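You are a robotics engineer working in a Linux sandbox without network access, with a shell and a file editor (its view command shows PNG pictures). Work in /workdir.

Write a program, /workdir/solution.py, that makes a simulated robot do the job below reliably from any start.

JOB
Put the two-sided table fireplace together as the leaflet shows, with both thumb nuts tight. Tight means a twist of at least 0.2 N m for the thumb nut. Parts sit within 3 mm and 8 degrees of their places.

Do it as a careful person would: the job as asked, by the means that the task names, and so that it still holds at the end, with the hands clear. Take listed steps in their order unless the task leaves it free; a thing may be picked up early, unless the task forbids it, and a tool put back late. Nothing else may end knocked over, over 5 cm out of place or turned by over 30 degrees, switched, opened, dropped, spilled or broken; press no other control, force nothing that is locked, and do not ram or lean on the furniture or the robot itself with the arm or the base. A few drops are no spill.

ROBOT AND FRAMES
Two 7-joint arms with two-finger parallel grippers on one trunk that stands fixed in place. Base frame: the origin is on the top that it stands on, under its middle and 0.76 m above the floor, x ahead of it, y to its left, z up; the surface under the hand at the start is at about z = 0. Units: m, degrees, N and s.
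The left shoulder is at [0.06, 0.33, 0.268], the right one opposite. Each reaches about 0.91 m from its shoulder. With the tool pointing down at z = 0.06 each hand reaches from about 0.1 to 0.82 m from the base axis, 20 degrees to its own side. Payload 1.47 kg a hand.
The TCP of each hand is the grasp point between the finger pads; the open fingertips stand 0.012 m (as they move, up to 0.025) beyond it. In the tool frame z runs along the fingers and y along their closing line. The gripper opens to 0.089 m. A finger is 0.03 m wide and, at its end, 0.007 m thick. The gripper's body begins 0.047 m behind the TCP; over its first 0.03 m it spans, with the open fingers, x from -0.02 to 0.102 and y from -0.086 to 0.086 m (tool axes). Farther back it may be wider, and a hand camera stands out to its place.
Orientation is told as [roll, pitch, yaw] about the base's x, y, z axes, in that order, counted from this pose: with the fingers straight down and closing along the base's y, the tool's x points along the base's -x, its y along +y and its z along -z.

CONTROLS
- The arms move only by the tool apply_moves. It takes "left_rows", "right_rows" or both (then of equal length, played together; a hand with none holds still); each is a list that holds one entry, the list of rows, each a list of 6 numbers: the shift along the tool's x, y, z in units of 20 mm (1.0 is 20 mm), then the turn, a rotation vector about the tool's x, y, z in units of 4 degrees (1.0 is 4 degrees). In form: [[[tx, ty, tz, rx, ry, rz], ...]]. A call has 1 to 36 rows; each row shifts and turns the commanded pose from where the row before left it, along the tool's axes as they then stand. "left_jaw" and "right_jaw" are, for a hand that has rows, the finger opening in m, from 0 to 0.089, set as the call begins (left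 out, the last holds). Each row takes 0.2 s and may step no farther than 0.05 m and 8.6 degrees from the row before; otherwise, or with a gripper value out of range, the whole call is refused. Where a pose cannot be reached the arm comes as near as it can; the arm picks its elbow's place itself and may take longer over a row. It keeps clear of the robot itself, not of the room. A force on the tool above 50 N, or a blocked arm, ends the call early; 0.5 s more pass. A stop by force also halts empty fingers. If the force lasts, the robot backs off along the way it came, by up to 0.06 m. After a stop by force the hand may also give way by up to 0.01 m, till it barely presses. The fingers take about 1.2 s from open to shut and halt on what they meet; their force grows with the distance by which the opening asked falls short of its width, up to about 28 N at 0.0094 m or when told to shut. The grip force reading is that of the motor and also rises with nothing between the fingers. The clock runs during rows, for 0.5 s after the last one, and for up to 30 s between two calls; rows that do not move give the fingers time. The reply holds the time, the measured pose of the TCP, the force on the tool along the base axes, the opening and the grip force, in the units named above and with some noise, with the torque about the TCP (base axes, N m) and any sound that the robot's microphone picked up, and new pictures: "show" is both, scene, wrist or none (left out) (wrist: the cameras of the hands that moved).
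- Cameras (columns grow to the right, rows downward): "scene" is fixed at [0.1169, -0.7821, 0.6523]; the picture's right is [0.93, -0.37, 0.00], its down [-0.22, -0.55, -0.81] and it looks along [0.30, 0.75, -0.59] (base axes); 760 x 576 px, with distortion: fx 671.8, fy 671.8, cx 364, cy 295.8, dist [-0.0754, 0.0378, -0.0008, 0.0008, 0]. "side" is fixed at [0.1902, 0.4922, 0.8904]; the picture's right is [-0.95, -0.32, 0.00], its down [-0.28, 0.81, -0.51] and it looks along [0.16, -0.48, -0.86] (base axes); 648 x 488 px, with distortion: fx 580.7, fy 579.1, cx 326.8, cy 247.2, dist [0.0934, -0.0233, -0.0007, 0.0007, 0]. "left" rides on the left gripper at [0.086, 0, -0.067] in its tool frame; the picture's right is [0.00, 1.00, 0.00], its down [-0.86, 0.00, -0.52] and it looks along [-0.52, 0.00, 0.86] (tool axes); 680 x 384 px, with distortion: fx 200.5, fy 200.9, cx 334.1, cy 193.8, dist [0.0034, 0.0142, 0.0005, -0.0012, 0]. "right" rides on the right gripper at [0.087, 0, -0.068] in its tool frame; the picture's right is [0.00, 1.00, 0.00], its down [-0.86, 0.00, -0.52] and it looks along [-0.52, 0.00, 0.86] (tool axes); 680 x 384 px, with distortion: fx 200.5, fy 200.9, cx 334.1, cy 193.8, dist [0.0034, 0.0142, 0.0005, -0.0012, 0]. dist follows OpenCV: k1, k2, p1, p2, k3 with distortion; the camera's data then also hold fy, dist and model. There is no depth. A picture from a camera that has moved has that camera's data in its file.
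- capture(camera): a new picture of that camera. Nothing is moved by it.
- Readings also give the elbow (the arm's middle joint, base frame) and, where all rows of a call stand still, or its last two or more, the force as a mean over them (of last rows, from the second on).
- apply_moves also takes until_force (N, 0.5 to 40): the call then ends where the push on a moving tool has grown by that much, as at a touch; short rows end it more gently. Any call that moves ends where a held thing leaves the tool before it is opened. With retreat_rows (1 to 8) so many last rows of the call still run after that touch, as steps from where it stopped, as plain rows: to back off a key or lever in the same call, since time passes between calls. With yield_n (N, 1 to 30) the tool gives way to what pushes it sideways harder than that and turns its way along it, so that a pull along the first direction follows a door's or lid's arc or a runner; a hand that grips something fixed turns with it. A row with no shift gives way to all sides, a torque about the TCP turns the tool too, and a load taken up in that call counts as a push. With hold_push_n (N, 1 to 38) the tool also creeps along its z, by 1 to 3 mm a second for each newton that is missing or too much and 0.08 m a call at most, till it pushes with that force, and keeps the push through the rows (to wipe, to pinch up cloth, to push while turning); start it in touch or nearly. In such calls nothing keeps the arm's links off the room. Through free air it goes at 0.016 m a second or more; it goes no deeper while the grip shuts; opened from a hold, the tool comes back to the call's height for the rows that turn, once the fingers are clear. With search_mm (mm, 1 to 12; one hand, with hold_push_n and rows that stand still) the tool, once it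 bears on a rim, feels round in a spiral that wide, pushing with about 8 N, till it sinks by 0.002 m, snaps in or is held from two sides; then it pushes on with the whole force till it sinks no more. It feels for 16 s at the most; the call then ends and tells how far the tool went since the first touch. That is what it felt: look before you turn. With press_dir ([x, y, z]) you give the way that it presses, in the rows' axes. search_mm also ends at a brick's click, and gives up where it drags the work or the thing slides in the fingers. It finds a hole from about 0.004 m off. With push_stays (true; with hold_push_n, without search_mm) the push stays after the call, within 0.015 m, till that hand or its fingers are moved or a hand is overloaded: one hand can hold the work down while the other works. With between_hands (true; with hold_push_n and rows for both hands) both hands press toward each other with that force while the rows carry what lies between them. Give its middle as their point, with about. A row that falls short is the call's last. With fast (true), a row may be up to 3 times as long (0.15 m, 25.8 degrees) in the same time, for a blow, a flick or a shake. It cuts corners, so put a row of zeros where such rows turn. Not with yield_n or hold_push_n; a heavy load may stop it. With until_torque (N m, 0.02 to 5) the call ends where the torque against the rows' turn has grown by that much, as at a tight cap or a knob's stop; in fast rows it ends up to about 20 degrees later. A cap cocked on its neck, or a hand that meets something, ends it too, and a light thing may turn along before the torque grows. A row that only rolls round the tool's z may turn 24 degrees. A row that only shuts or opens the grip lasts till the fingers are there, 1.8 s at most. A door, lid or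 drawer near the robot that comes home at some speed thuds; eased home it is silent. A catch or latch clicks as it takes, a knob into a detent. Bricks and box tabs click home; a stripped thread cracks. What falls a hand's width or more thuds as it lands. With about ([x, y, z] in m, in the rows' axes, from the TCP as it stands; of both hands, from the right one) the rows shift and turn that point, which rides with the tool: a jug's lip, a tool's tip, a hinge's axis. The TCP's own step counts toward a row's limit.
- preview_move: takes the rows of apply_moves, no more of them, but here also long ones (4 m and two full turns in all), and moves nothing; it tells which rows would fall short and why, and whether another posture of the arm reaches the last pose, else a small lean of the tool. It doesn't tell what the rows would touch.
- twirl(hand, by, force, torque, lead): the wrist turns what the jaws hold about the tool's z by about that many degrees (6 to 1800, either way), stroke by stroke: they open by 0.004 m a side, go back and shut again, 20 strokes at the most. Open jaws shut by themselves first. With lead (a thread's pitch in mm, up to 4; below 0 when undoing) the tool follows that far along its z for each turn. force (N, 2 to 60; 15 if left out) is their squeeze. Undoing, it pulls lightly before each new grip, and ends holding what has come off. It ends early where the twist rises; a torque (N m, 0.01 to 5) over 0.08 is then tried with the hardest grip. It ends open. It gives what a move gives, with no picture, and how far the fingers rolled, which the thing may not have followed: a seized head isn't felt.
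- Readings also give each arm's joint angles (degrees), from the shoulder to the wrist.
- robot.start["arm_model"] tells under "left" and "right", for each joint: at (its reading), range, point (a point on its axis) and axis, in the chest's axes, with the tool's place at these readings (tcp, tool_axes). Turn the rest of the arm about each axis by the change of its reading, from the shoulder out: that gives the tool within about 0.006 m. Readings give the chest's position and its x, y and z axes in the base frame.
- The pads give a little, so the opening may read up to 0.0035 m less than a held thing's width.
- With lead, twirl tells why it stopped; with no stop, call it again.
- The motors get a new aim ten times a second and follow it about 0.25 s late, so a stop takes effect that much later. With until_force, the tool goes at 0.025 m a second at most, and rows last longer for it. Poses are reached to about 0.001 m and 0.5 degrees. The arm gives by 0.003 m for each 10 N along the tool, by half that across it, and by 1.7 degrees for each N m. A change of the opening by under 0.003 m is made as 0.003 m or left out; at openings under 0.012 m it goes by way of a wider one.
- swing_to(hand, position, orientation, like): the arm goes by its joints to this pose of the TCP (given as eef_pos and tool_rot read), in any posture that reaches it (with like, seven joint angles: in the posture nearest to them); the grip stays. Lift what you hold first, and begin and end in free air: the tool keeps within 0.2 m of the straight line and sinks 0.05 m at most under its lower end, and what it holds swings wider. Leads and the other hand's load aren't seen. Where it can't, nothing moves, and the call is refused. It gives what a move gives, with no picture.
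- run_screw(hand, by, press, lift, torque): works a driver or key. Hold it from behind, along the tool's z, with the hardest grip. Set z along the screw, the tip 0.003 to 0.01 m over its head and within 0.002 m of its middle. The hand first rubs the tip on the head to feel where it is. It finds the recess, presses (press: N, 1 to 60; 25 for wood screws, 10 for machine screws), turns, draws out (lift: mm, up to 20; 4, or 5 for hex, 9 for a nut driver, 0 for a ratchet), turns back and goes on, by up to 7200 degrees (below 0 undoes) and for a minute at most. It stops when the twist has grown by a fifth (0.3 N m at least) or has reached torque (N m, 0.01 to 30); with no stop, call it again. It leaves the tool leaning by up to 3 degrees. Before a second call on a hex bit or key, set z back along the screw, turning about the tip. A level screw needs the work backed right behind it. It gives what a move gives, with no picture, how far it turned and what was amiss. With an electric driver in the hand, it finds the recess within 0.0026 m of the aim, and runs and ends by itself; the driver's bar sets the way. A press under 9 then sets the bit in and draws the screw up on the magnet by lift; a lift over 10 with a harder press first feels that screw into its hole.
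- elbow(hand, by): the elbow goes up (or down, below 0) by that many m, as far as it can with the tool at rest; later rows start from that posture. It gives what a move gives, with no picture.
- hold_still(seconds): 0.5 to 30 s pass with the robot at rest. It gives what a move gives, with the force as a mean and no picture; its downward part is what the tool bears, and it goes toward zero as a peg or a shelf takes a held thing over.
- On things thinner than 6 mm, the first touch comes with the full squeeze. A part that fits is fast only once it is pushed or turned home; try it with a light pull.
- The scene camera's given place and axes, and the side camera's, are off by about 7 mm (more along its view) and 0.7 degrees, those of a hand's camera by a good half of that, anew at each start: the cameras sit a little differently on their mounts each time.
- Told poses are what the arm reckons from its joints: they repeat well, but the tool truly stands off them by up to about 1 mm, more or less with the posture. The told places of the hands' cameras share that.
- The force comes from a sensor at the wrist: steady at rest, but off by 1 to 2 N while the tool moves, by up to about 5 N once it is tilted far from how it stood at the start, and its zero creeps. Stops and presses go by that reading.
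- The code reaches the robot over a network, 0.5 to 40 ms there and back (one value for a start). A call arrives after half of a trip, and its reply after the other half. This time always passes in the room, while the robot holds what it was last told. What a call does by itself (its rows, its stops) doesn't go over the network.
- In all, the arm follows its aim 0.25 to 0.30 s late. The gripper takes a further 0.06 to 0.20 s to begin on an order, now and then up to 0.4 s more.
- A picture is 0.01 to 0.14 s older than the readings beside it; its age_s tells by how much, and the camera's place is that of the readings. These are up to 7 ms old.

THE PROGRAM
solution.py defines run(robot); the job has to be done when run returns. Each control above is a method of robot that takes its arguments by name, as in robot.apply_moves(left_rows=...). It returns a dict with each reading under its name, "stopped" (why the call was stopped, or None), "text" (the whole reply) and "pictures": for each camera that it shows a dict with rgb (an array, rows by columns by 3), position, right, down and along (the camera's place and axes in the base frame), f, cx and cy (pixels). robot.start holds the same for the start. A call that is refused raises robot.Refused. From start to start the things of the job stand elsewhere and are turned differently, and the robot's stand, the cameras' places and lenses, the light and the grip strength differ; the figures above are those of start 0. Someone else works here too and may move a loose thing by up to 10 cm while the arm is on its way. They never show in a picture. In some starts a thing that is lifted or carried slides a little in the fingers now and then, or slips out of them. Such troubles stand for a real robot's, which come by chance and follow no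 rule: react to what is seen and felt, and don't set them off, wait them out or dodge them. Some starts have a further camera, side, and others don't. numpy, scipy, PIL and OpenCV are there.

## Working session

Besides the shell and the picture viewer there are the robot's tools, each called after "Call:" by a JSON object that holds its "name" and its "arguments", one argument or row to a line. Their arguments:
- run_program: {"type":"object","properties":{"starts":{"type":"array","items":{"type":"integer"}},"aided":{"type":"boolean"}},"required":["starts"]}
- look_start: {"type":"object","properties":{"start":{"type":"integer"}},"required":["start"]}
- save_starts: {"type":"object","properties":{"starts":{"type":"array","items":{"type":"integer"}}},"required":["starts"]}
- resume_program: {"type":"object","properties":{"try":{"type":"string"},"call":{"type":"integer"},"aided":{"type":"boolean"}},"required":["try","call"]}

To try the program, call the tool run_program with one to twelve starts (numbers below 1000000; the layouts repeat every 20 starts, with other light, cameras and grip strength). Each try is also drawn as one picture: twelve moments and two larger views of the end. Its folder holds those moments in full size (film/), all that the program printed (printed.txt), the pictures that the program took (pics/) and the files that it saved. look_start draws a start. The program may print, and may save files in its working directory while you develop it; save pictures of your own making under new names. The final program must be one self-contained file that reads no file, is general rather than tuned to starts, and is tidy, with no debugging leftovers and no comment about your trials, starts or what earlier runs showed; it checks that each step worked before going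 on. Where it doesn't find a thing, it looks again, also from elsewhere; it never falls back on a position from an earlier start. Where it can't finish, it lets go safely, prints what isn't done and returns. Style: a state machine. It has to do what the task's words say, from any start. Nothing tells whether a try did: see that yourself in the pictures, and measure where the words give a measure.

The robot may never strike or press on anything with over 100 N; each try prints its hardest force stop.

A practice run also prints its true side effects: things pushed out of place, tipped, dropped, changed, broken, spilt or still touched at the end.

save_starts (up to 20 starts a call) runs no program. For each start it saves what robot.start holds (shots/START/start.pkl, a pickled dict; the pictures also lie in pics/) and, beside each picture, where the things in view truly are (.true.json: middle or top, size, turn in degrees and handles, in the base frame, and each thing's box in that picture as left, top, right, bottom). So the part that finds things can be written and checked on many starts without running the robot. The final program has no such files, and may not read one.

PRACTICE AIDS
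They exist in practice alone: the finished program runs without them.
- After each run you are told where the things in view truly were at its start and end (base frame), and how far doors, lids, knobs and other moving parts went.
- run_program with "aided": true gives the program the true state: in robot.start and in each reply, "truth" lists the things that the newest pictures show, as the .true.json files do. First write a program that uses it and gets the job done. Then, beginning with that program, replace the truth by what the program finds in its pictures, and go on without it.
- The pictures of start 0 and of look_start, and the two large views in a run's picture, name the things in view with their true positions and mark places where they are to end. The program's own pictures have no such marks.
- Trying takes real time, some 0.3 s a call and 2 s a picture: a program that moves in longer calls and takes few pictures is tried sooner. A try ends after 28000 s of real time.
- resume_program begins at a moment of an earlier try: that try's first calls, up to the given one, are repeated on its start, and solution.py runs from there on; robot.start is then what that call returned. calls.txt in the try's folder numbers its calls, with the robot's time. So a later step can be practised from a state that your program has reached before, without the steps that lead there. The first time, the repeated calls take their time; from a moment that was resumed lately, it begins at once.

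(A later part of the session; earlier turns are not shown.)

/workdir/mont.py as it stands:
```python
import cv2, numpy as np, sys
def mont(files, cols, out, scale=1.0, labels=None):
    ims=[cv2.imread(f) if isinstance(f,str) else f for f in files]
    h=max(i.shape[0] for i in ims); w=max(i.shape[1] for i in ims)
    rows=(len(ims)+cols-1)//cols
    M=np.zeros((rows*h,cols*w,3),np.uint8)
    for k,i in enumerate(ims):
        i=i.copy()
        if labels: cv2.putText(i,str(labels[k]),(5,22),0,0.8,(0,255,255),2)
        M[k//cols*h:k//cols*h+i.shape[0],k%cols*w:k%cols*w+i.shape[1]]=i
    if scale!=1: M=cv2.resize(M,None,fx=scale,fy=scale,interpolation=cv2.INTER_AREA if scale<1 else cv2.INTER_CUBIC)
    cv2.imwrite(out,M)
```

View /workdir/v/a.png

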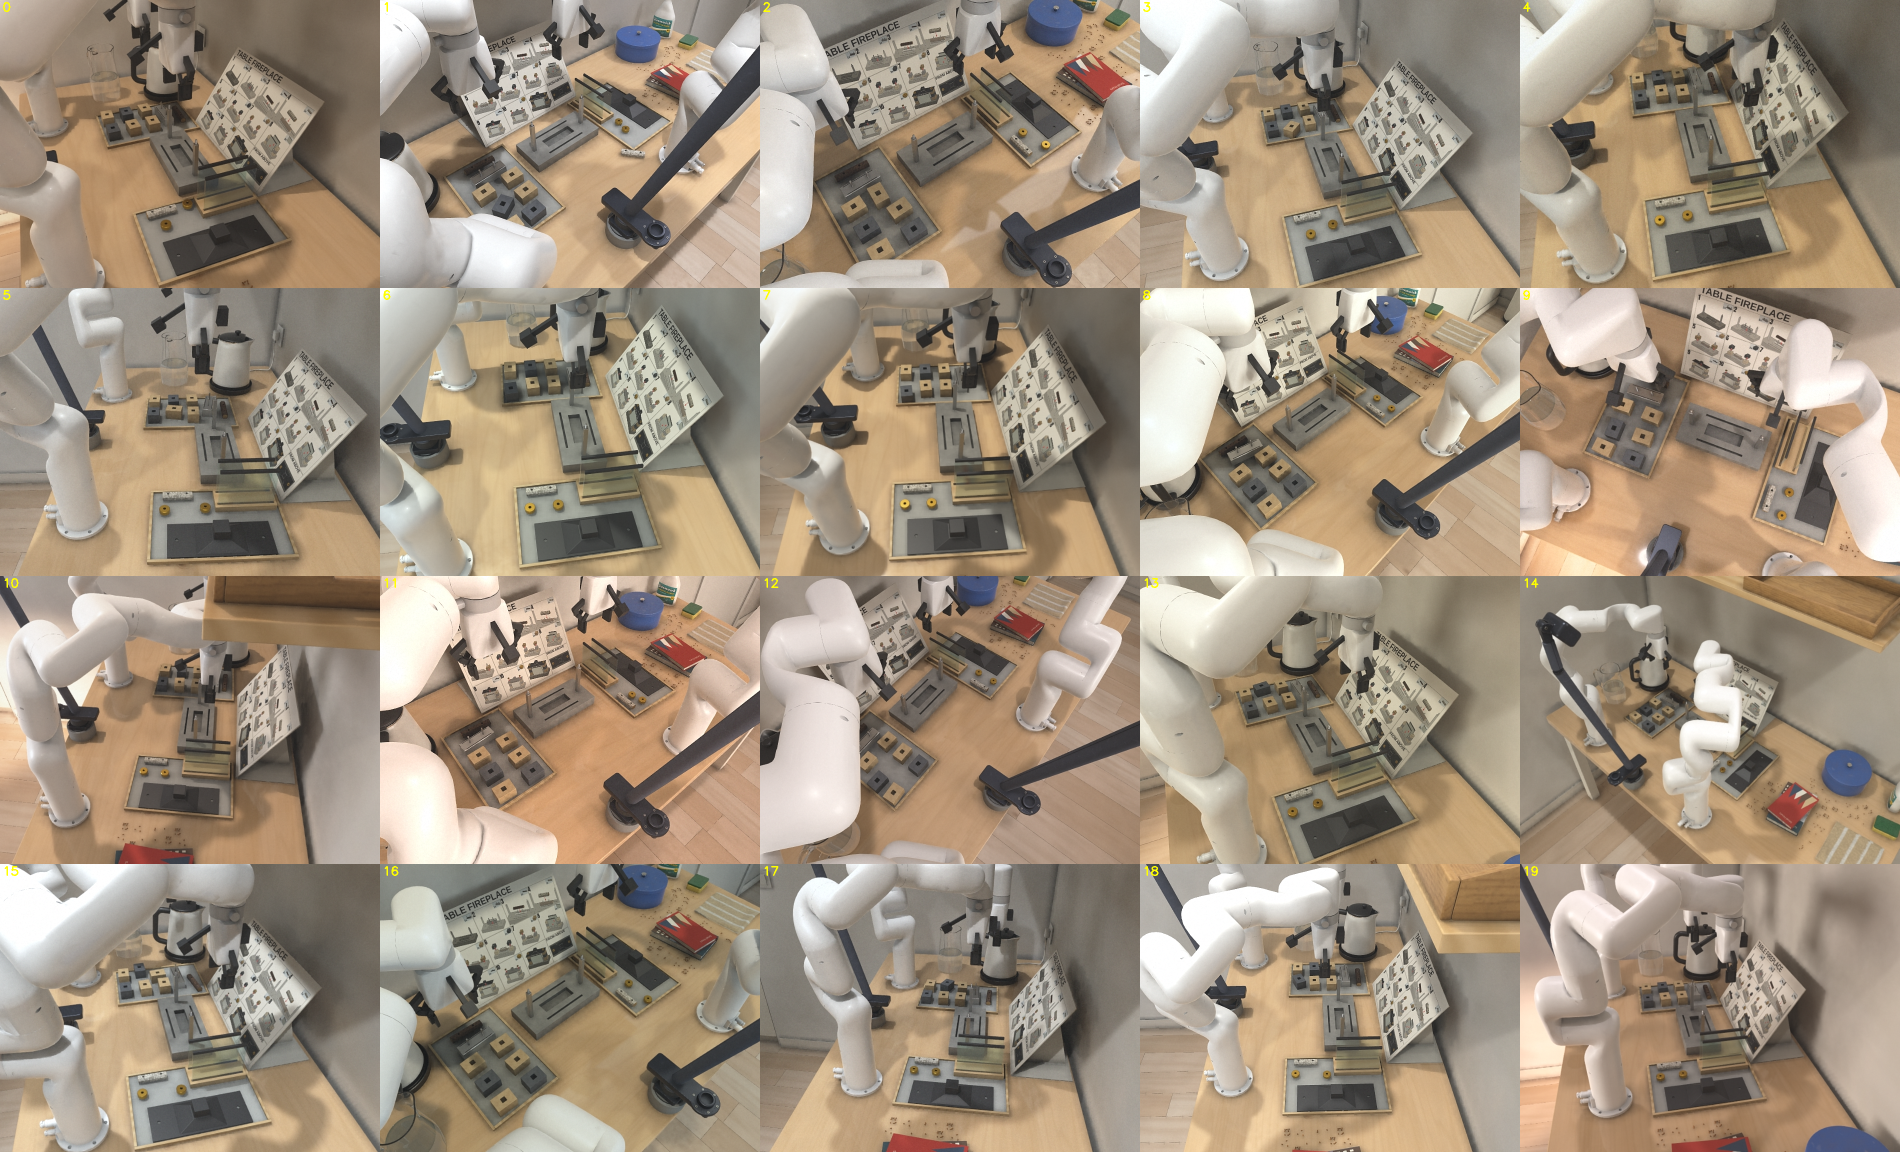

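View /workdir/v/b.png

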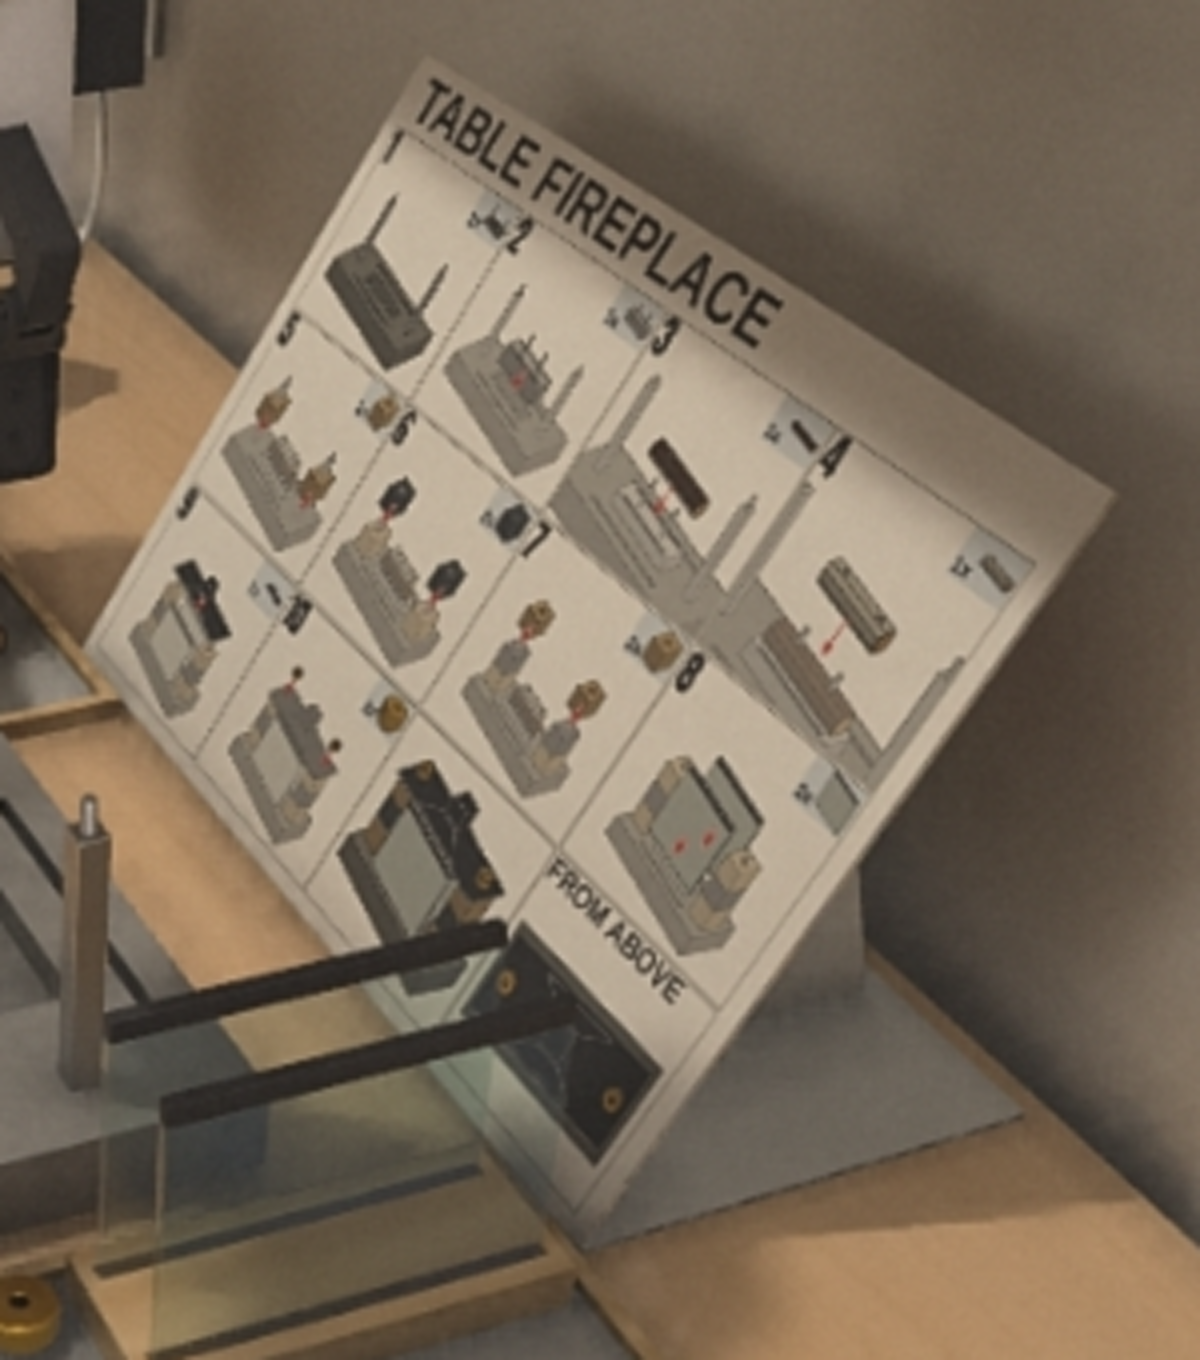

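```bash
cd /workdir; cat > truth.py <<'E'
import json,pickle,glob
def truth(i):
    T={}
    for f in glob.glob(f'shots/{i}/pics/*.true.json'):
        for t in json.load(open(f))['things']:
            T[(t['name'],tuple(t['centre']))]=t
    return [T[k] for k in sorted(T)]
E
python3 - <<'E'
from truth import *
for i in range(20):
    T=truth(i)
    print('==',i,'; '.join(f"{t['name'].replace('fireplace ','')[:5]} {t['centre'][0]:.3f},{t['centre'][1]:.3f}{'' if t.get('foot_top_z',[0.005])[0]==0.005 else ' z'+str(t['foot_top_z'][0])} {t.get('yaw',0):.0f}{' tilt%d'%t['tilt'] if t.get('tilt',0)>2 else ''}" for t in T))
print(set((t['name'],tuple(t.get('size',[]))) for i in range(20) for t in truth(i)))
E
python3 -c "
from mont import *
ims=[cv2.resize(cv2.imread('shots/2/pics/000_scene.png')[20:320,80:460],None,fx=4,fy=4,interpolation=cv2.INTER_CUBIC)]
cv2.imwrite('v/b.png',ims[0])
mont(['shots/%d/pics/000_right.png'%i for i in range(20)],4,'v/a.png',0.7,list(range(20)))
"
```

```text
== 0 brown 0.516,0.233 -92; burne 0.458,0.233 -88; hood 0.387,-0.349 -1; plint 0.420,-0.035 z0.0 -90; glass 0.464,-0.253 -1; glass 0.464,-0.211 -1; kettl 0.534,0.446 0; sands 0.260,0.281 -2; sands 0.330,0.185 3; sands 0.400,0.185 -1; sands 0.400,0.281 2; slate 0.260,0.185 0; slate 0.330,0.281 1; thumb 0.290,-0.259 3; thumb 0.365,-0.213 -73; white 0.294,-0.213 -1
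== 1 brown 0.449,0.174 -93; burne 0.391,0.175 -89; hood 0.340,-0.405 0; plint 0.370,-0.085 z0.0 -90; glass 0.415,-0.307 0; glass 0.415,-0.265 0; kettl 0.484,0.396 0; sands 0.194,0.225 -3; sands 0.263,0.128 2; sands 0.333,0.127 -2; sands 0.334,0.223 1; slate 0.194,0.152 4; slate 0.264,0.205 -151; thumb 0.258,-0.296 1; thumb 0.300,-0.307 175; white 0.169,-0.232 z0.0 39
== 2 brown 0.461,0.225 -93; burne 0.403,0.226 -89; hood 0.340,-0.355 0; plint 0.370,-0.035 z0.0 -90; glass 0.415,-0.258 0; glass 0.415,-0.216 0; kettl 0.484,0.446 0; sands 0.207,0.279 -3; sands 0.274,0.181 2; sands 0.343,0.205 86; sands 0.347,0.276 1; slate 0.204,0.183 -1; slate 0.277,0.277 0; thumb 0.203,-0.279 112; thumb 0.278,-0.257 -97; white 0.245,-0.220 0
== 3 brown 0.516,0.183 -92; burne 0.458,0.183 -88; hood 0.390,-0.405 0; parts 0.390,0.183 z0.0 -90; glass 0.465,-0.307 0; glass 0.465,-0.265 0; kettl 0.534,0.396 0; sands 0.260,0.231 -2; sands 0.329,0.115 -41; sands 0.400,0.135 -1; sands 0.400,0.231 2; slate 0.260,0.135 0; slate 0.330,0.231 1; thumb 0.291,-0.329 -80; thumb 0.357,-0.315 84; white 0.295,-0.270 0
== 4 brown 0.466,0.233 -92; burne 0.406,0.253 91; hood 0.340,-0.355 0; glass 0.415,-0.258 0; glass 0.415,-0.216 0; kettl 0.484,0.446 0; leafl 0.609,-0.018 z0.0 -91; sands 0.210,0.281 -2; sands 0.281,0.197 0; sands 0.350,0.185 -1; sands 0.350,0.281 2; slate 0.210,0.185 0; slate 0.280,0.281 1; thumb 0.212,-0.269 90; thumb 0.282,-0.269 90; white 0.245,-0.220 0
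== 5 brown 0.477,0.173 -92; burne 0.422,0.191 79; hood 0.390,-0.405 0; plint 0.420,-0.085 z0.0 -90; glass 0.465,-0.308 0; glass 0.465,-0.266 0; kettl 0.534,0.396 0; sands 0.221,0.223 -2; sands 0.293,0.145 -101; sands 0.361,0.126 -1; sands 0.361,0.222 2; slate 0.221,0.127 0; slate 0.291,0.222 1; thumb 0.262,-0.319 90; thumb 0.363,-0.315 154; white 0.295,-0.270 0
== 6 brown 0.497,0.278 -92; burne 0.450,0.251 -90; hood 0.390,-0.305 0; glass 0.465,-0.207 0; glass 0.465,-0.165 0; kettl 0.507,0.504 z0.016 165; kettl 0.534,0.496 0; sands 0.241,0.328 -2; sands 0.310,0.232 3; sands 0.380,0.231 -1; sands 0.381,0.327 2; slate 0.239,0.214 -176; slate 0.311,0.328 1; thumb 0.262,-0.219 90; thumb 0.332,-0.219 90; white 0.295,-0.170 0
== 7 brown 0.464,0.264 77; burne 0.408,0.233 -88; hood 0.340,-0.355 0; plint 0.370,-0.035 z0.0 -90; glass 0.415,-0.257 0; glass 0.415,-0.215 0; kettl 0.484,0.446 0; sands 0.210,0.281 -2; sands 0.280,0.185 3; sands 0.350,0.185 -1; sands 0.350,0.281 2; slate 0.213,0.159 -176; slate 0.280,0.281 1; thumb 0.212,-0.269 90; thumb 0.282,-0.269 90; white 0.245,-0.220 0
== 8 brown 0.516,0.183 -92; burne 0.462,0.169 -102; hood 0.383,-0.410 -2; plint 0.420,-0.085 z0.0 -90; glass 0.462,-0.316 -2; glass 0.463,-0.274 -2; kettl 0.534,0.396 0; sands 0.260,0.231 -2; sands 0.330,0.135 3; sands 0.400,0.135 -1; sands 0.400,0.231 2; slate 0.260,0.135 0; slate 0.330,0.231 1; thumb 0.258,-0.319 88; thumb 0.328,-0.322 88; white 0.293,-0.272 -2
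== 9 brown 0.466,0.233 -92; burne 0.408,0.233 -88; hood 0.340,-0.355 0; plint 0.370,-0.035 z0.0 -90; glass 0.415,-0.257 0; glass 0.415,-0.215 0; leafl 0.615,-0.046 z0.0 -90; sands 0.210,0.281 -2; sands 0.280,0.185 3; sands 0.350,0.185 -1; sands 0.350,0.281 2; slate 0.210,0.185 0; slate 0.273,0.274 92; thumb 0.212,-0.269 90; thumb 0.282,-0.269 90; white 0.245,-0.220 0
== 10 brown 0.516,0.333 -92; burne 0.473,0.329 -89; hood 0.390,-0.255 0; plint 0.420,0.065 z0.0 -90; glass 0.465,-0.158 0; glass 0.465,-0.116 0; kettl 0.534,0.546 0; sands 0.260,0.381 -2; sands 0.330,0.285 3; sands 0.400,0.285 -1; sands 0.400,0.381 2; slate 0.260,0.285 0; slate 0.330,0.381 1; thumb 0.262,-0.169 90; thumb 0.332,-0.169 90; white 0.295,-0.120 0
== 11 brown 0.504,0.174 -92; burne 0.450,0.196 95; hood 0.384,-0.442 -1; parts 0.386,-0.390 z0.0 -91; plint 0.420,-0.085 z0.0 -90; glass 0.462,-0.346 -1; glass 0.463,-0.304 -1; sands 0.248,0.223 -2; sands 0.318,0.126 3; sands 0.388,0.126 -1; sands 0.388,0.222 2; slate 0.248,0.127 0; slate 0.318,0.222 1; thumb 0.258,-0.353 89; thumb 0.300,-0.343 -1; white 0.292,-0.305 -1
== 12 brown 0.516,0.133 -92; burne 0.458,0.133 -88; hood 0.390,-0.455 0; plint 0.420,-0.135 z0.0 -90; glass 0.465,-0.357 0; glass 0.465,-0.315 0; kettl 0.534,0.346 0; sands 0.258,0.205 -174; sands 0.330,0.085 3; sands 0.400,0.085 -1; sands 0.400,0.181 2; slate 0.260,0.085 0; slate 0.325,0.208 0; thumb 0.262,-0.369 90; thumb 0.332,-0.369 90; white 0.295,-0.320 0
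== 13 brown 0.466,0.233 -92; burne 0.408,0.233 -88; hood 0.340,-0.355 0; glass 0.415,-0.258 0; glass 0.415,-0.216 0; kettl 0.484,0.446 0; leafl 0.614,-0.057 z0.0 -91; sands 0.210,0.281 -2; sands 0.280,0.185 3; sands 0.350,0.185 -1; sands 0.350,0.281 2; slate 0.210,0.185 0; slate 0.277,0.296 98; thumb 0.212,-0.269 90; thumb 0.282,-0.269 90; white 0.245,-0.220 0
== 14 brown 0.516,0.233 -92; burne 0.458,0.233 -88; hood 0.390,-0.355 0; plint 0.420,-0.035 z0.0 -90; glass 0.465,-0.257 0; glass 0.465,-0.215 0; kettl 0.534,0.446 0; sands 0.260,0.281 -2; sands 0.330,0.185 3; sands 0.400,0.185 -1; sands 0.400,0.281 2; slate 0.260,0.185 0; slate 0.330,0.281 1; thumb 0.305,-0.266 -11; thumb 0.357,-0.265 166; white 0.295,-0.220 0
== 15 brown 0.466,0.195 100; burne 0.408,0.233 -88; hood 0.340,-0.355 0; glass 0.415,-0.257 0; glass 0.415,-0.215 0; kettl 0.484,0.446 0; leafl 0.605,-0.035 z0.0 -90; sands 0.210,0.281 -2; sands 0.280,0.185 3; sands 0.337,0.253 93; sands 0.350,0.185 -1; slate 0.210,0.185 0; slate 0.274,0.307 -178; thumb 0.212,-0.269 90; thumb 0.312,-0.277 -17; white 0.245,-0.220 0
== 16 brown 0.516,0.283 -92; burne 0.458,0.283 -88; hood 0.380,-0.306 -3; parts 0.390,0.283 z0.0 -90; glass 0.461,-0.213 -3; glass 0.463,-0.171 -3; kettl 0.534,0.496 0; sands 0.260,0.331 -2; sands 0.330,0.235 3; sands 0.400,0.235 -1; sands 0.400,0.331 2; slate 0.260,0.235 0; slate 0.330,0.331 1; thumb 0.241,-0.210 -173; thumb 0.327,-0.217 87; white 0.293,-0.166 -3
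== 17 brown 0.441,0.221 -93; burne 0.383,0.222 -89; hood 0.340,-0.355 0; glass 0.415,-0.258 0; glass 0.415,-0.216 0; kettl 0.457,0.453 z0.016 165; kettl 0.484,0.446 0; sands 0.186,0.273 -3; sands 0.254,0.176 2; sands 0.324,0.175 -2; sands 0.326,0.271 1; slate 0.184,0.177 -1; slate 0.258,0.286 156; thumb 0.212,-0.269 90; thumb 0.282,-0.269 90; white 0.245,-0.220 0
== 18 brown 0.516,0.183 -92; burne 0.458,0.183 -88; hood 0.390,-0.405 0; parts 0.390,0.183 z0.0 -90; glass 0.465,-0.307 0; glass 0.465,-0.265 0; kettl 0.534,0.396 0; sands 0.260,0.231 -2; sands 0.330,0.135 3; sands 0.400,0.135 -1; sands 0.400,0.231 2; slate 0.267,0.148 23; slate 0.330,0.231 1; thumb 0.262,-0.319 90; thumb 0.364,-0.324 131; white 0.295,-0.270 0
== 19 brown 0.466,0.233 -92; burne 0.408,0.233 -88; hood 0.340,-0.355 0; glass 0.415,-0.257 0; glass 0.415,-0.215 0; kettl 0.484,0.446 0; leafl 0.605,-0.035 z0.0 -90; sands 0.210,0.281 -2; sands 0.280,0.185 3; sands 0.350,0.185 -1; sands 0.350,0.281 2; slate 0.210,0.185 0; slate 0.280,0.281 1; thumb 0.212,-0.269 90; thumb 0.282,-0.269 90; white 0.245,-0.220 0
{('fireplace plinth', (0.26, 0.12, 0.155)), ('burner', (0.11, 0.034, 0.06)), ('white log', (0.076, 0.02, 0.018)), ('slate block', (0.04, 0.056, 0.036)), ('leaflet', (0.42, 0.193, 0.265)), ('kettle', (0.219, 0.156, 0.196)), ('glass pane', (0.14, 0.006, 0.121)), ('fireplace parts tray', (0.22, 0.33, 0.023)), ('brown log', (0.1, 0.02, 0.018)), ('fireplace hood', (0.244, 0.094, 0.048)), ('thumb nut', (0.026, 0.026, 0.016)), ('sandstone block', (0.04, 0.056, 0.036)), ('fireplace parts tray', (0.22, 0.33, 0.011)), ('kettle lid', ())}
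```

View /workdir/v/a.png

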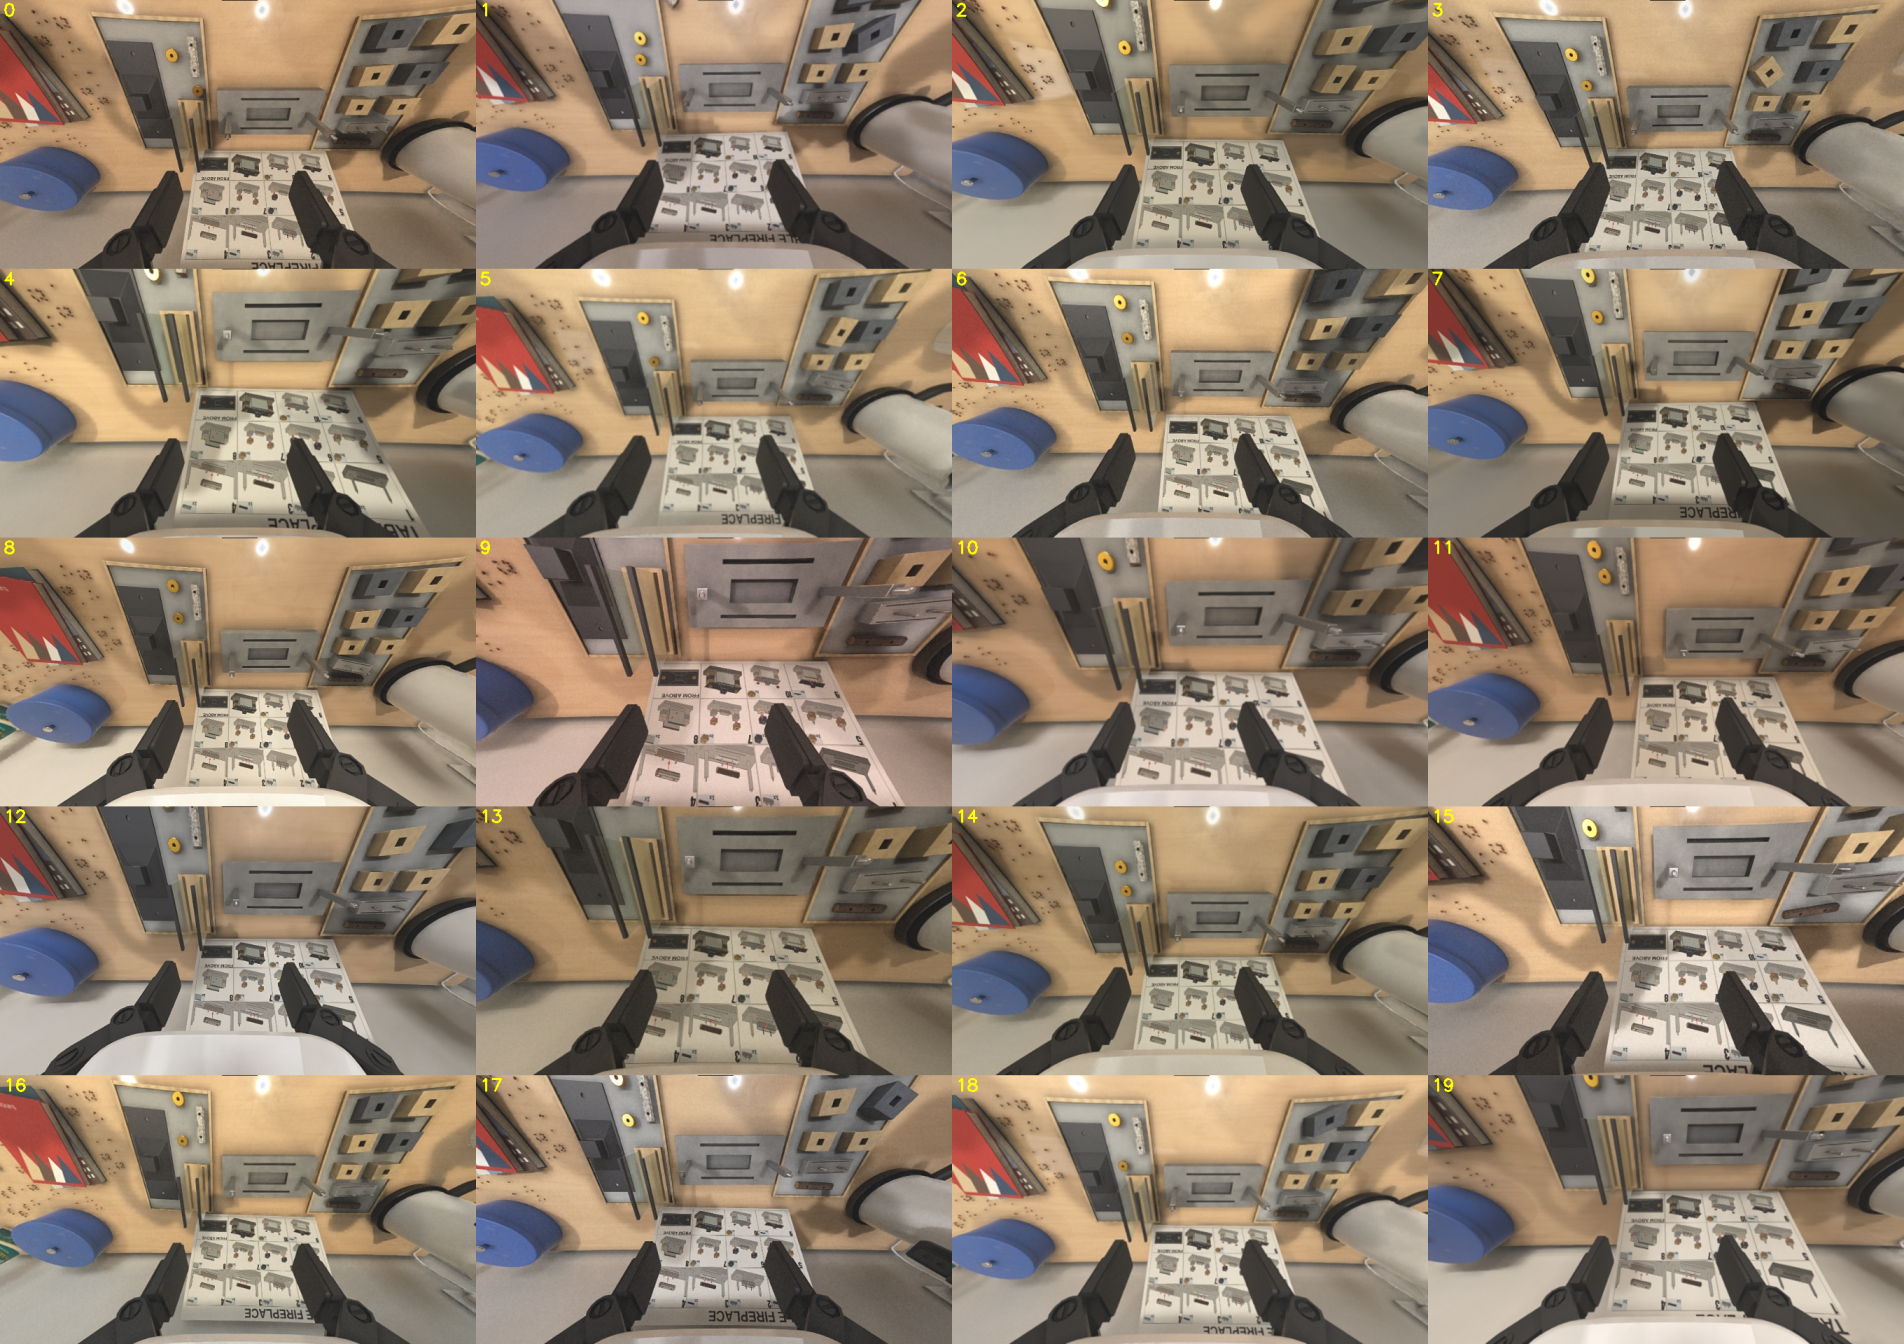

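View /workdir/v/b.png

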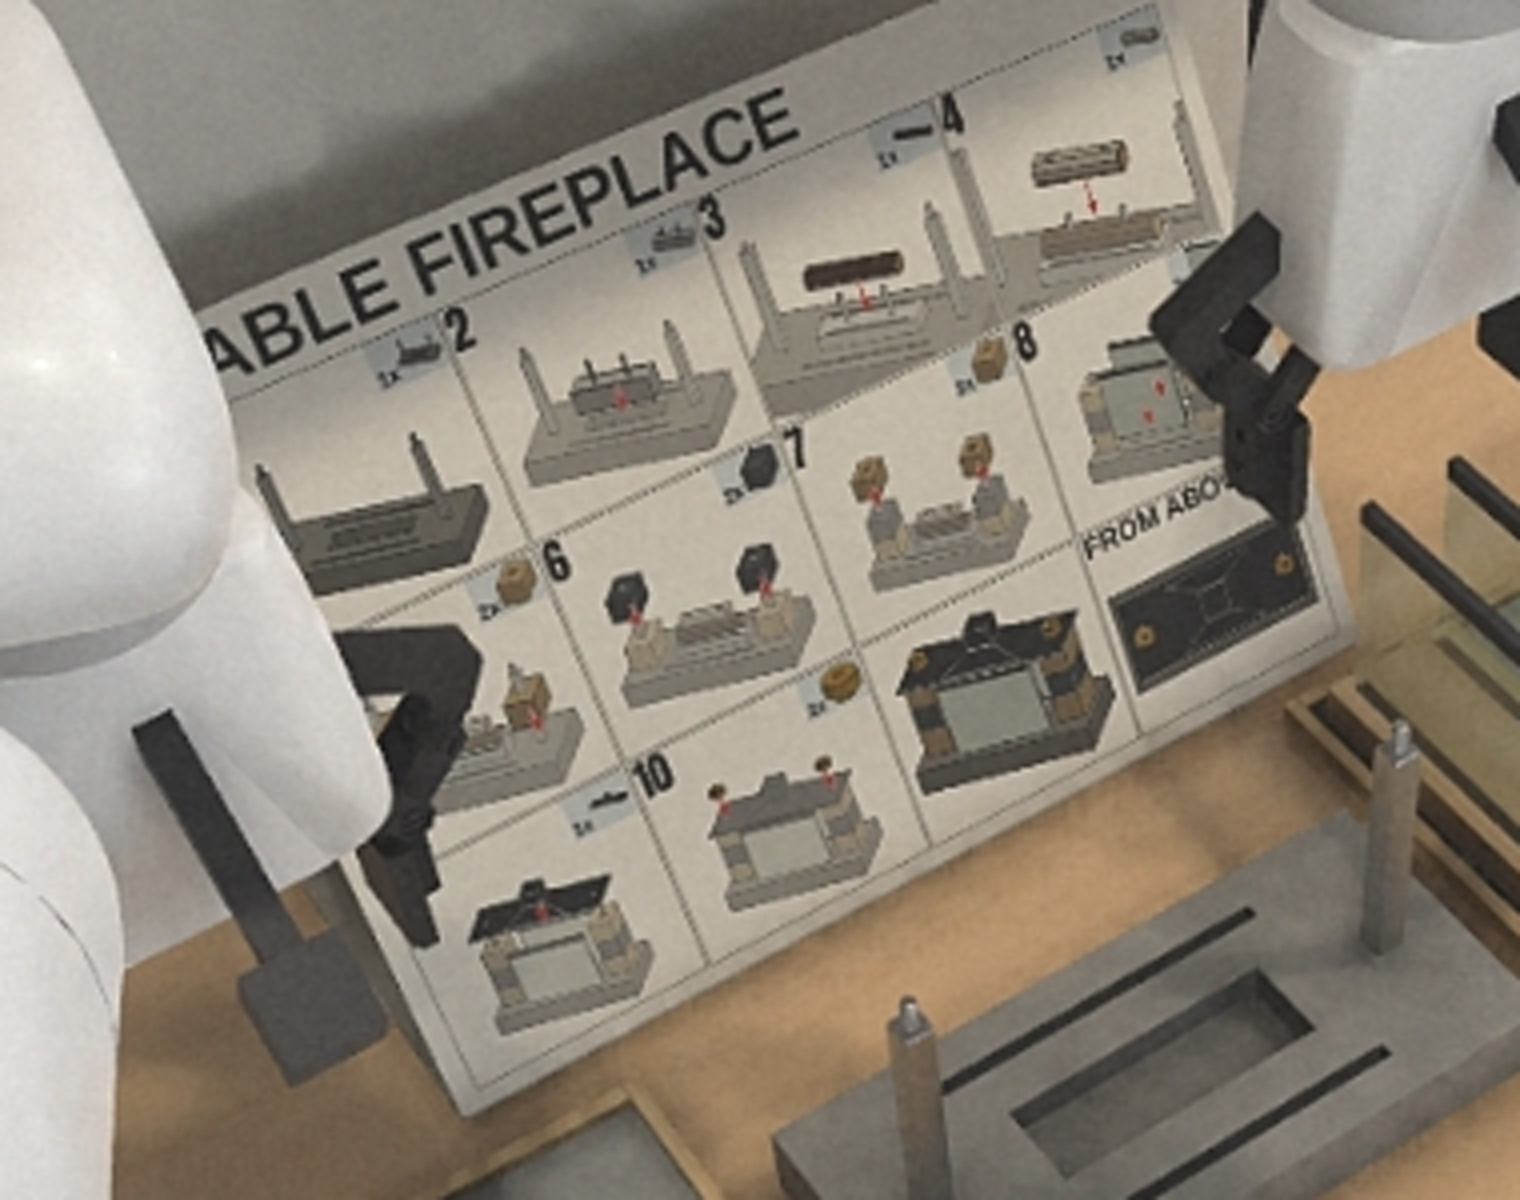

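```bash
cd /workdir
cat > solution.py <<'E'
import numpy as np, pickle, time, os, sys
from scipy.spatial.transform import Rotation as Rot
R0=np.diag([-1.,1,-1])
def ori(yaw,tilt=0,roll=0):
    return Rot.from_euler('z',yaw,degrees=True).as_matrix()@R0@Rot.from_euler('yx',[tilt,roll],degrees=True).as_matrix()
def pose(r,h):
    return np.array(r[h+'_eef_pos']),Rot.from_euler('xyz',r[h+'_tool_rot'],degrees=True).as_matrix()@R0
def rows(p,R,p1,R1):
    rv=Rot.from_matrix(R.T@R1).as_rotvec()
    n=int(max(1,np.ceil(np.linalg.norm(p1-p)/0.04),np.ceil(np.degrees(np.linalg.norm(rv))/8)))
    out=[]
    for i in range(n):
        out.append(list(R.T@(p1-p)/n/0.02)+list(np.degrees(rv)/n/4))
        R=R@Rot.from_rotvec(rv/n).as_matrix()
    return out
def run(robot):
    print(os.getcwd(),os.listdir('.'),os.cpu_count(),sys.version)
    S={'r':robot.start}; log=[]
    def go(h,p,R,show='wrist',jaw=None):
        p0,Ra=pose(S['r'],h)
        rr=rows(p0,Ra,np.array(p,float),R)+[[0]*6]
        kw={h+'_rows':[rr]}
        if jaw is not None: kw[h+'_jaw']=jaw; rr+= [[0]*6]*5
        t=time.time()
        r=robot.apply_moves(show=show,**kw); S['r']=r
        p2,R2=pose(r,h)
        print(h,len(rr),'err',np.round((p2-p)*1000,1),np.round(np.degrees(Rot.from_matrix(R2@R.T).as_rotvec()),2),r['stopped'],r['t'],round(time.time()-t,1),r[h+'_joint angles'],r[h+'_ft_force'])
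        log.append(r)
        return r
    def view(h,tgt,yaw,tilt,dist,**k):
        R=ori(yaw,tilt)
        cam=np.array(tgt)-R@np.array([-0.52,0,0.855])*dist
        return go(h,cam-R@np.array([0.086,0,-0.067]),R,**k)
    go('right',[0.35,-0.35,0.3],ori(0),show='none')
    r=view('left',[0.33,0.233,0.02],0,-30,0.22)
    print(r['text'],r.keys())
    view('left',[0.33,0.233,0.02],0,-15,0.17)
    view('left',[0.47,0.233,0.03],0,0,0.17)
    view('left',[0.47,0.233,0.03],0,-30,0.16)
    view('left',[0.47,0.233,0.03],45,-10,0.17)
    view('left',[0.47,0.233,0.03],90,0,0.17)
    view('left',[0.47,0.233,0.03],90,-30,0.17)
    go('left',[0.42,0.2,0.27],ori(90),show='none')
    view('left',[0.42,0.0,0.1],90,0,0.22)
    view('left',[0.42,-0.035,0.1],45,0,0.23)
    view('left',[0.42,-0.035,0.1],0,0,0.22)
    view('left',[0.42,-0.035,0.1],0,-30,0.2)
    view('left',[0.42,0.065,0.15],0,-30,0.15)
    view('left',[0.42,0.065,0.15],0,0,0.16)
    go('left',[0.35,0.3,0.3],ori(0),show='none')
    for j in (0.06,0.04,0.02,0.0):
        go('left',[0.35,0.3,0.3],ori(0),jaw=j)
    view('right',[0.4,-0.3,0.05],0,-30,0.26)
    view('right',[0.3,-0.25,0.02],0,-30,0.16)
    go('right',[0.35,-0.3,0.2],ori(0),show='none')
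    view('right',[0.45,-0.23,0.1],0,0,0.2)
    view('right',[0.45,-0.25,0.1],-45,0,0.2)
    view('right',[0.45,-0.25,0.08],-90,0,0.22)
    view('right',[0.39,-0.35,0.03],-90,-30,0.26)
    view('right',[0.39,-0.35,0.03],-90,0,0.26)
    view('right',[0.39,-0.35,0.03],0,0,0.24)
    view('right',[0.33,-0.36,0.03],0,-10,0.17,show='both')
    pickle.dump(log,open('log.pkl','wb'))
E
```

```text
(no output)
```

Call:
{"name": "run_program", "arguments": {
  "starts": [0],
  "aided": true
}}

```text
start 0: the program ran to its end; ended at 54 s after 30 calls; force stops 0; side effects: water jug tipped; spilled 793 ml or g; kettle was pushed out of place; water jug was pushed out of place; something was spilt; picture: runs/002_start0/film.png
truly, at the start (base frame, m): burner middle [0.458, 0.233, 0.035], turned -88.0 degrees; brown log middle [0.516, 0.233, 0.014], turned -92.0 degrees; white log middle [0.294, -0.213, 0.014], turned -1.0 degrees; sandstone block middle [0.26, 0.281, 0.023], turned -2.0 degrees; sandstone block middle [0.4, 0.185, 0.023], turned -1.0 degrees; slate block middle [0.26, 0.185, 0.023], turned 0.0 degrees; slate block middle [0.33, 0.281, 0.023], turned 1.0 degrees; sandstone block middle [0.4, 0.281, 0.023], turned 2.0 degrees; sandstone block middle [0.33, 0.185, 0.023], turned 3.0 degrees; glass pane middle [0.464, -0.211, 0.066], turned -1.0 degrees; glass pane middle [0.464, -0.253, 0.066], turned -1.0 degrees; fireplace hood middle [0.387, -0.349, 0.029], turned -1.0 degrees; thumb nut middle [0.29, -0.259, 0.013], turned 3.0 degrees; thumb nut middle [0.365, -0.213, 0.013], turned -73.0 degrees; kettle lid middle [0.534, 0.446, 0.215], turned to -0.0 degrees (shut 0.0, open 82.0); fireplace plinth middle [0.42, -0.035, 0.078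], turned -90.0 degrees
truly, at the end (base frame, m): burner middle [0.458, 0.233, 0.035], turned -88.0 degrees; brown log middle [0.516, 0.233, 0.014], turned -92.0 degrees; white log middle [0.294, -0.213, 0.014], turned -1.0 degrees; sandstone block middle [0.26, 0.281, 0.023], turned -2.0 degrees; sandstone block middle [0.4, 0.185, 0.023], turned -1.0 degrees; slate block middle [0.26, 0.185, 0.023], turned 0.0 degrees; slate block middle [0.33, 0.281, 0.023], turned 1.0 degrees; sandstone block middle [0.4, 0.281, 0.023], turned 2.0 degrees; sandstone block middle [0.33, 0.185, 0.023], turned 3.0 degrees; glass pane middle [0.464, -0.211, 0.066], turned -1.0 degrees; glass pane middle [0.464, -0.253, 0.066], turned -1.0 degrees; fireplace hood middle [0.387, -0.349, 0.029], turned -1.0 degrees; thumb nut middle [0.29, -0.259, 0.013], turned 3.0 degrees; thumb nut middle [0.365, -0.213, 0.013], turned -73.0 degrees; fireplace parts tray middle [0.388, -0.297, 0.012], turned -91.0 degrees; kettle lid middle [0.536, 0.437, 0.217], turned to -0.0 degrees (shut 0.0, open 82.0)
truly, parts that move: kettle lid turns from 0 (shut) to 82 (open) degrees: -0 at the start, -0 to -0 on the way, -0 at the end
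 46.2 [167.3, -75.8, -70.0, 100.5, -71.5, 106.1, -42.3] [-0.2, 0.2, -0.2]
left 7 err [-0.4  0.2 -0.3] [ 0.   0.  -0.1] None 22.3 46.3 [164.1, -81.1, -66.7, 106.0, -74.3, 109.5, -85.5] [0.2, 0.0, -0.1]
left 5 err [ 0.6 -0.3  0.3] [ 0.17 -0.    0.  ] None 23.9 35.9 [161.3, -74.6, -71.8, 131.7, -94.2, 105.3, -68.5] [-0.1, 0.3, -0.1]
left 4 err [-0.5  0.5  0.1] [0.09 0.   0.05] None 25.2 32.9 [139.7, -80.8, -62.7, 141.7, -92.6, 105.8, -80.7] [0.1, 0.3, -0.3]
left 5 err [0.  0.2 0.4] [-0.2  0.1  0.2] None 26.8 36.0 [147.0, -84.1, -63.4, 115.2, -72.3, 110.9, -92.9] [0.3, 0.3, -0.3]
left 8 err [-0.3 -0.4  0.5] [ 0.3 -0.1  0.2] None 29.0 29.4 [115.5, -93.6, -38.1, 129.1, -54.3, 130.7, -103.5] [-0.3, 0.2, 0.1]
left 7 err [ 0.8 -0.9  0.6] [ 0.3 -0.1 -0.3] None 30.9 46.6 [115.7, -93.6, -38.2, 129.0, -54.4, 130.7, -104.0] [-0.2, 0.2, -0.5]
left 7 err [-0.4  0.2 -0.5] [-0.3  0.1  0.1] None 32.9 29.2 [115.2, -94.1, -38.2, 129.2, -54.2, 130.5, -103.7] [0.0, 0.0, -0.6]
left 7 err [-0.5  0.1  0.6] [0.1 0.  0.1] None 34.8 28.6 [115.3, -93.7, -38.2, 129.1, -54.2, 130.6, -103.7] [0.0, -0.1, -0.4]
left 7 err [ 0.6 -0.1 -0.7] [0.1 0.  0.1] None 36.8 25.6 [115.3, -93.7, -38.3, 129.2, -54.5, 130.5, -103.8] [0.0, -0.2, -0.5]
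right 6 err [ 7.5 -5.8 15.2] [0.18 3.2  0.1 ] None 38.8 14.6 [54.6, -111.4, -40.6, 181.2, -62.1, 94.0, -129.3] [0.0, -0.4, -0.3]
right 4 err [ 18.7 -52.2  89.4] [ 0.09  3.3  -0.05] None 39.5 14.5 [61.5, -116.0, -42.7, 181.1, -66.2, 100.9, -125.2] [-0.1, -0.5, -0.5]
right 5 err [1.4 0.4 0.2] [-0.2  0.  -0.1] None 41.3 4.6 [85.7, -78.3, -55.7, 146.5, -54.9, 98.0, -121.6] [-0.3, -0.4, -0.2]
right 4 err [-1.1  0.6 -0.6] [0.1 0.  0.3] None 42.6 20.8 [106.3, -67.9, -66.4, 131.0, -58.1, 91.9, -117.8] [0.1, -0.7, -0.2]
right 7 err [ 0.1 -0.6  0.4] [-0.14  0.   -0.3 ] None 44.6 16.9 [101.5, -59.1, -67.7, 130.9, -52.9, 84.9, -77.8] [0.0, -0.3, -0.2]
right 7 err [ 0.2 -0.2  0.4] [-0.   0.1  0.4] None 46.5 17.6 [101.6, -48.3, -71.0, 129.1, -46.5, 76.7, -37.7] [0.1, -0.6, -0.4]
right 5 err [-0.3  0.3 -0.8] [-0.   -0.17  0.  ] None 48.1 21.2 [116.7, -27.2, -79.1, 136.0, -48.2, 81.3, -24.3] [0.3, -0.5, -0.2]
right 5 err [0.  0.1 0.5] [ 0.1 -0.1 -0.2] None 49.7 16.9 [80.9, -61.4, -61.6, 143.3, -51.2, 82.1, -40.8] [-0.2, -0.2, -0.3]
right 13 err [ 0.4  0.  -0.5] [0. 0. 0.] None 52.8 16.5 [77.9, -85.8, -60.5, 149.5, -62.1, 100.7, -128.8] [-0.1, 0.0, -0.2]
right 3 err [-0.   0.2  0.4] [0.  0.1 0. ] None 54.0 7.6 [55.6, -97.4, -68.5, 169.6, -77.3, 94.1, -135.2] [0.0, -0.2, -0.1]
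```

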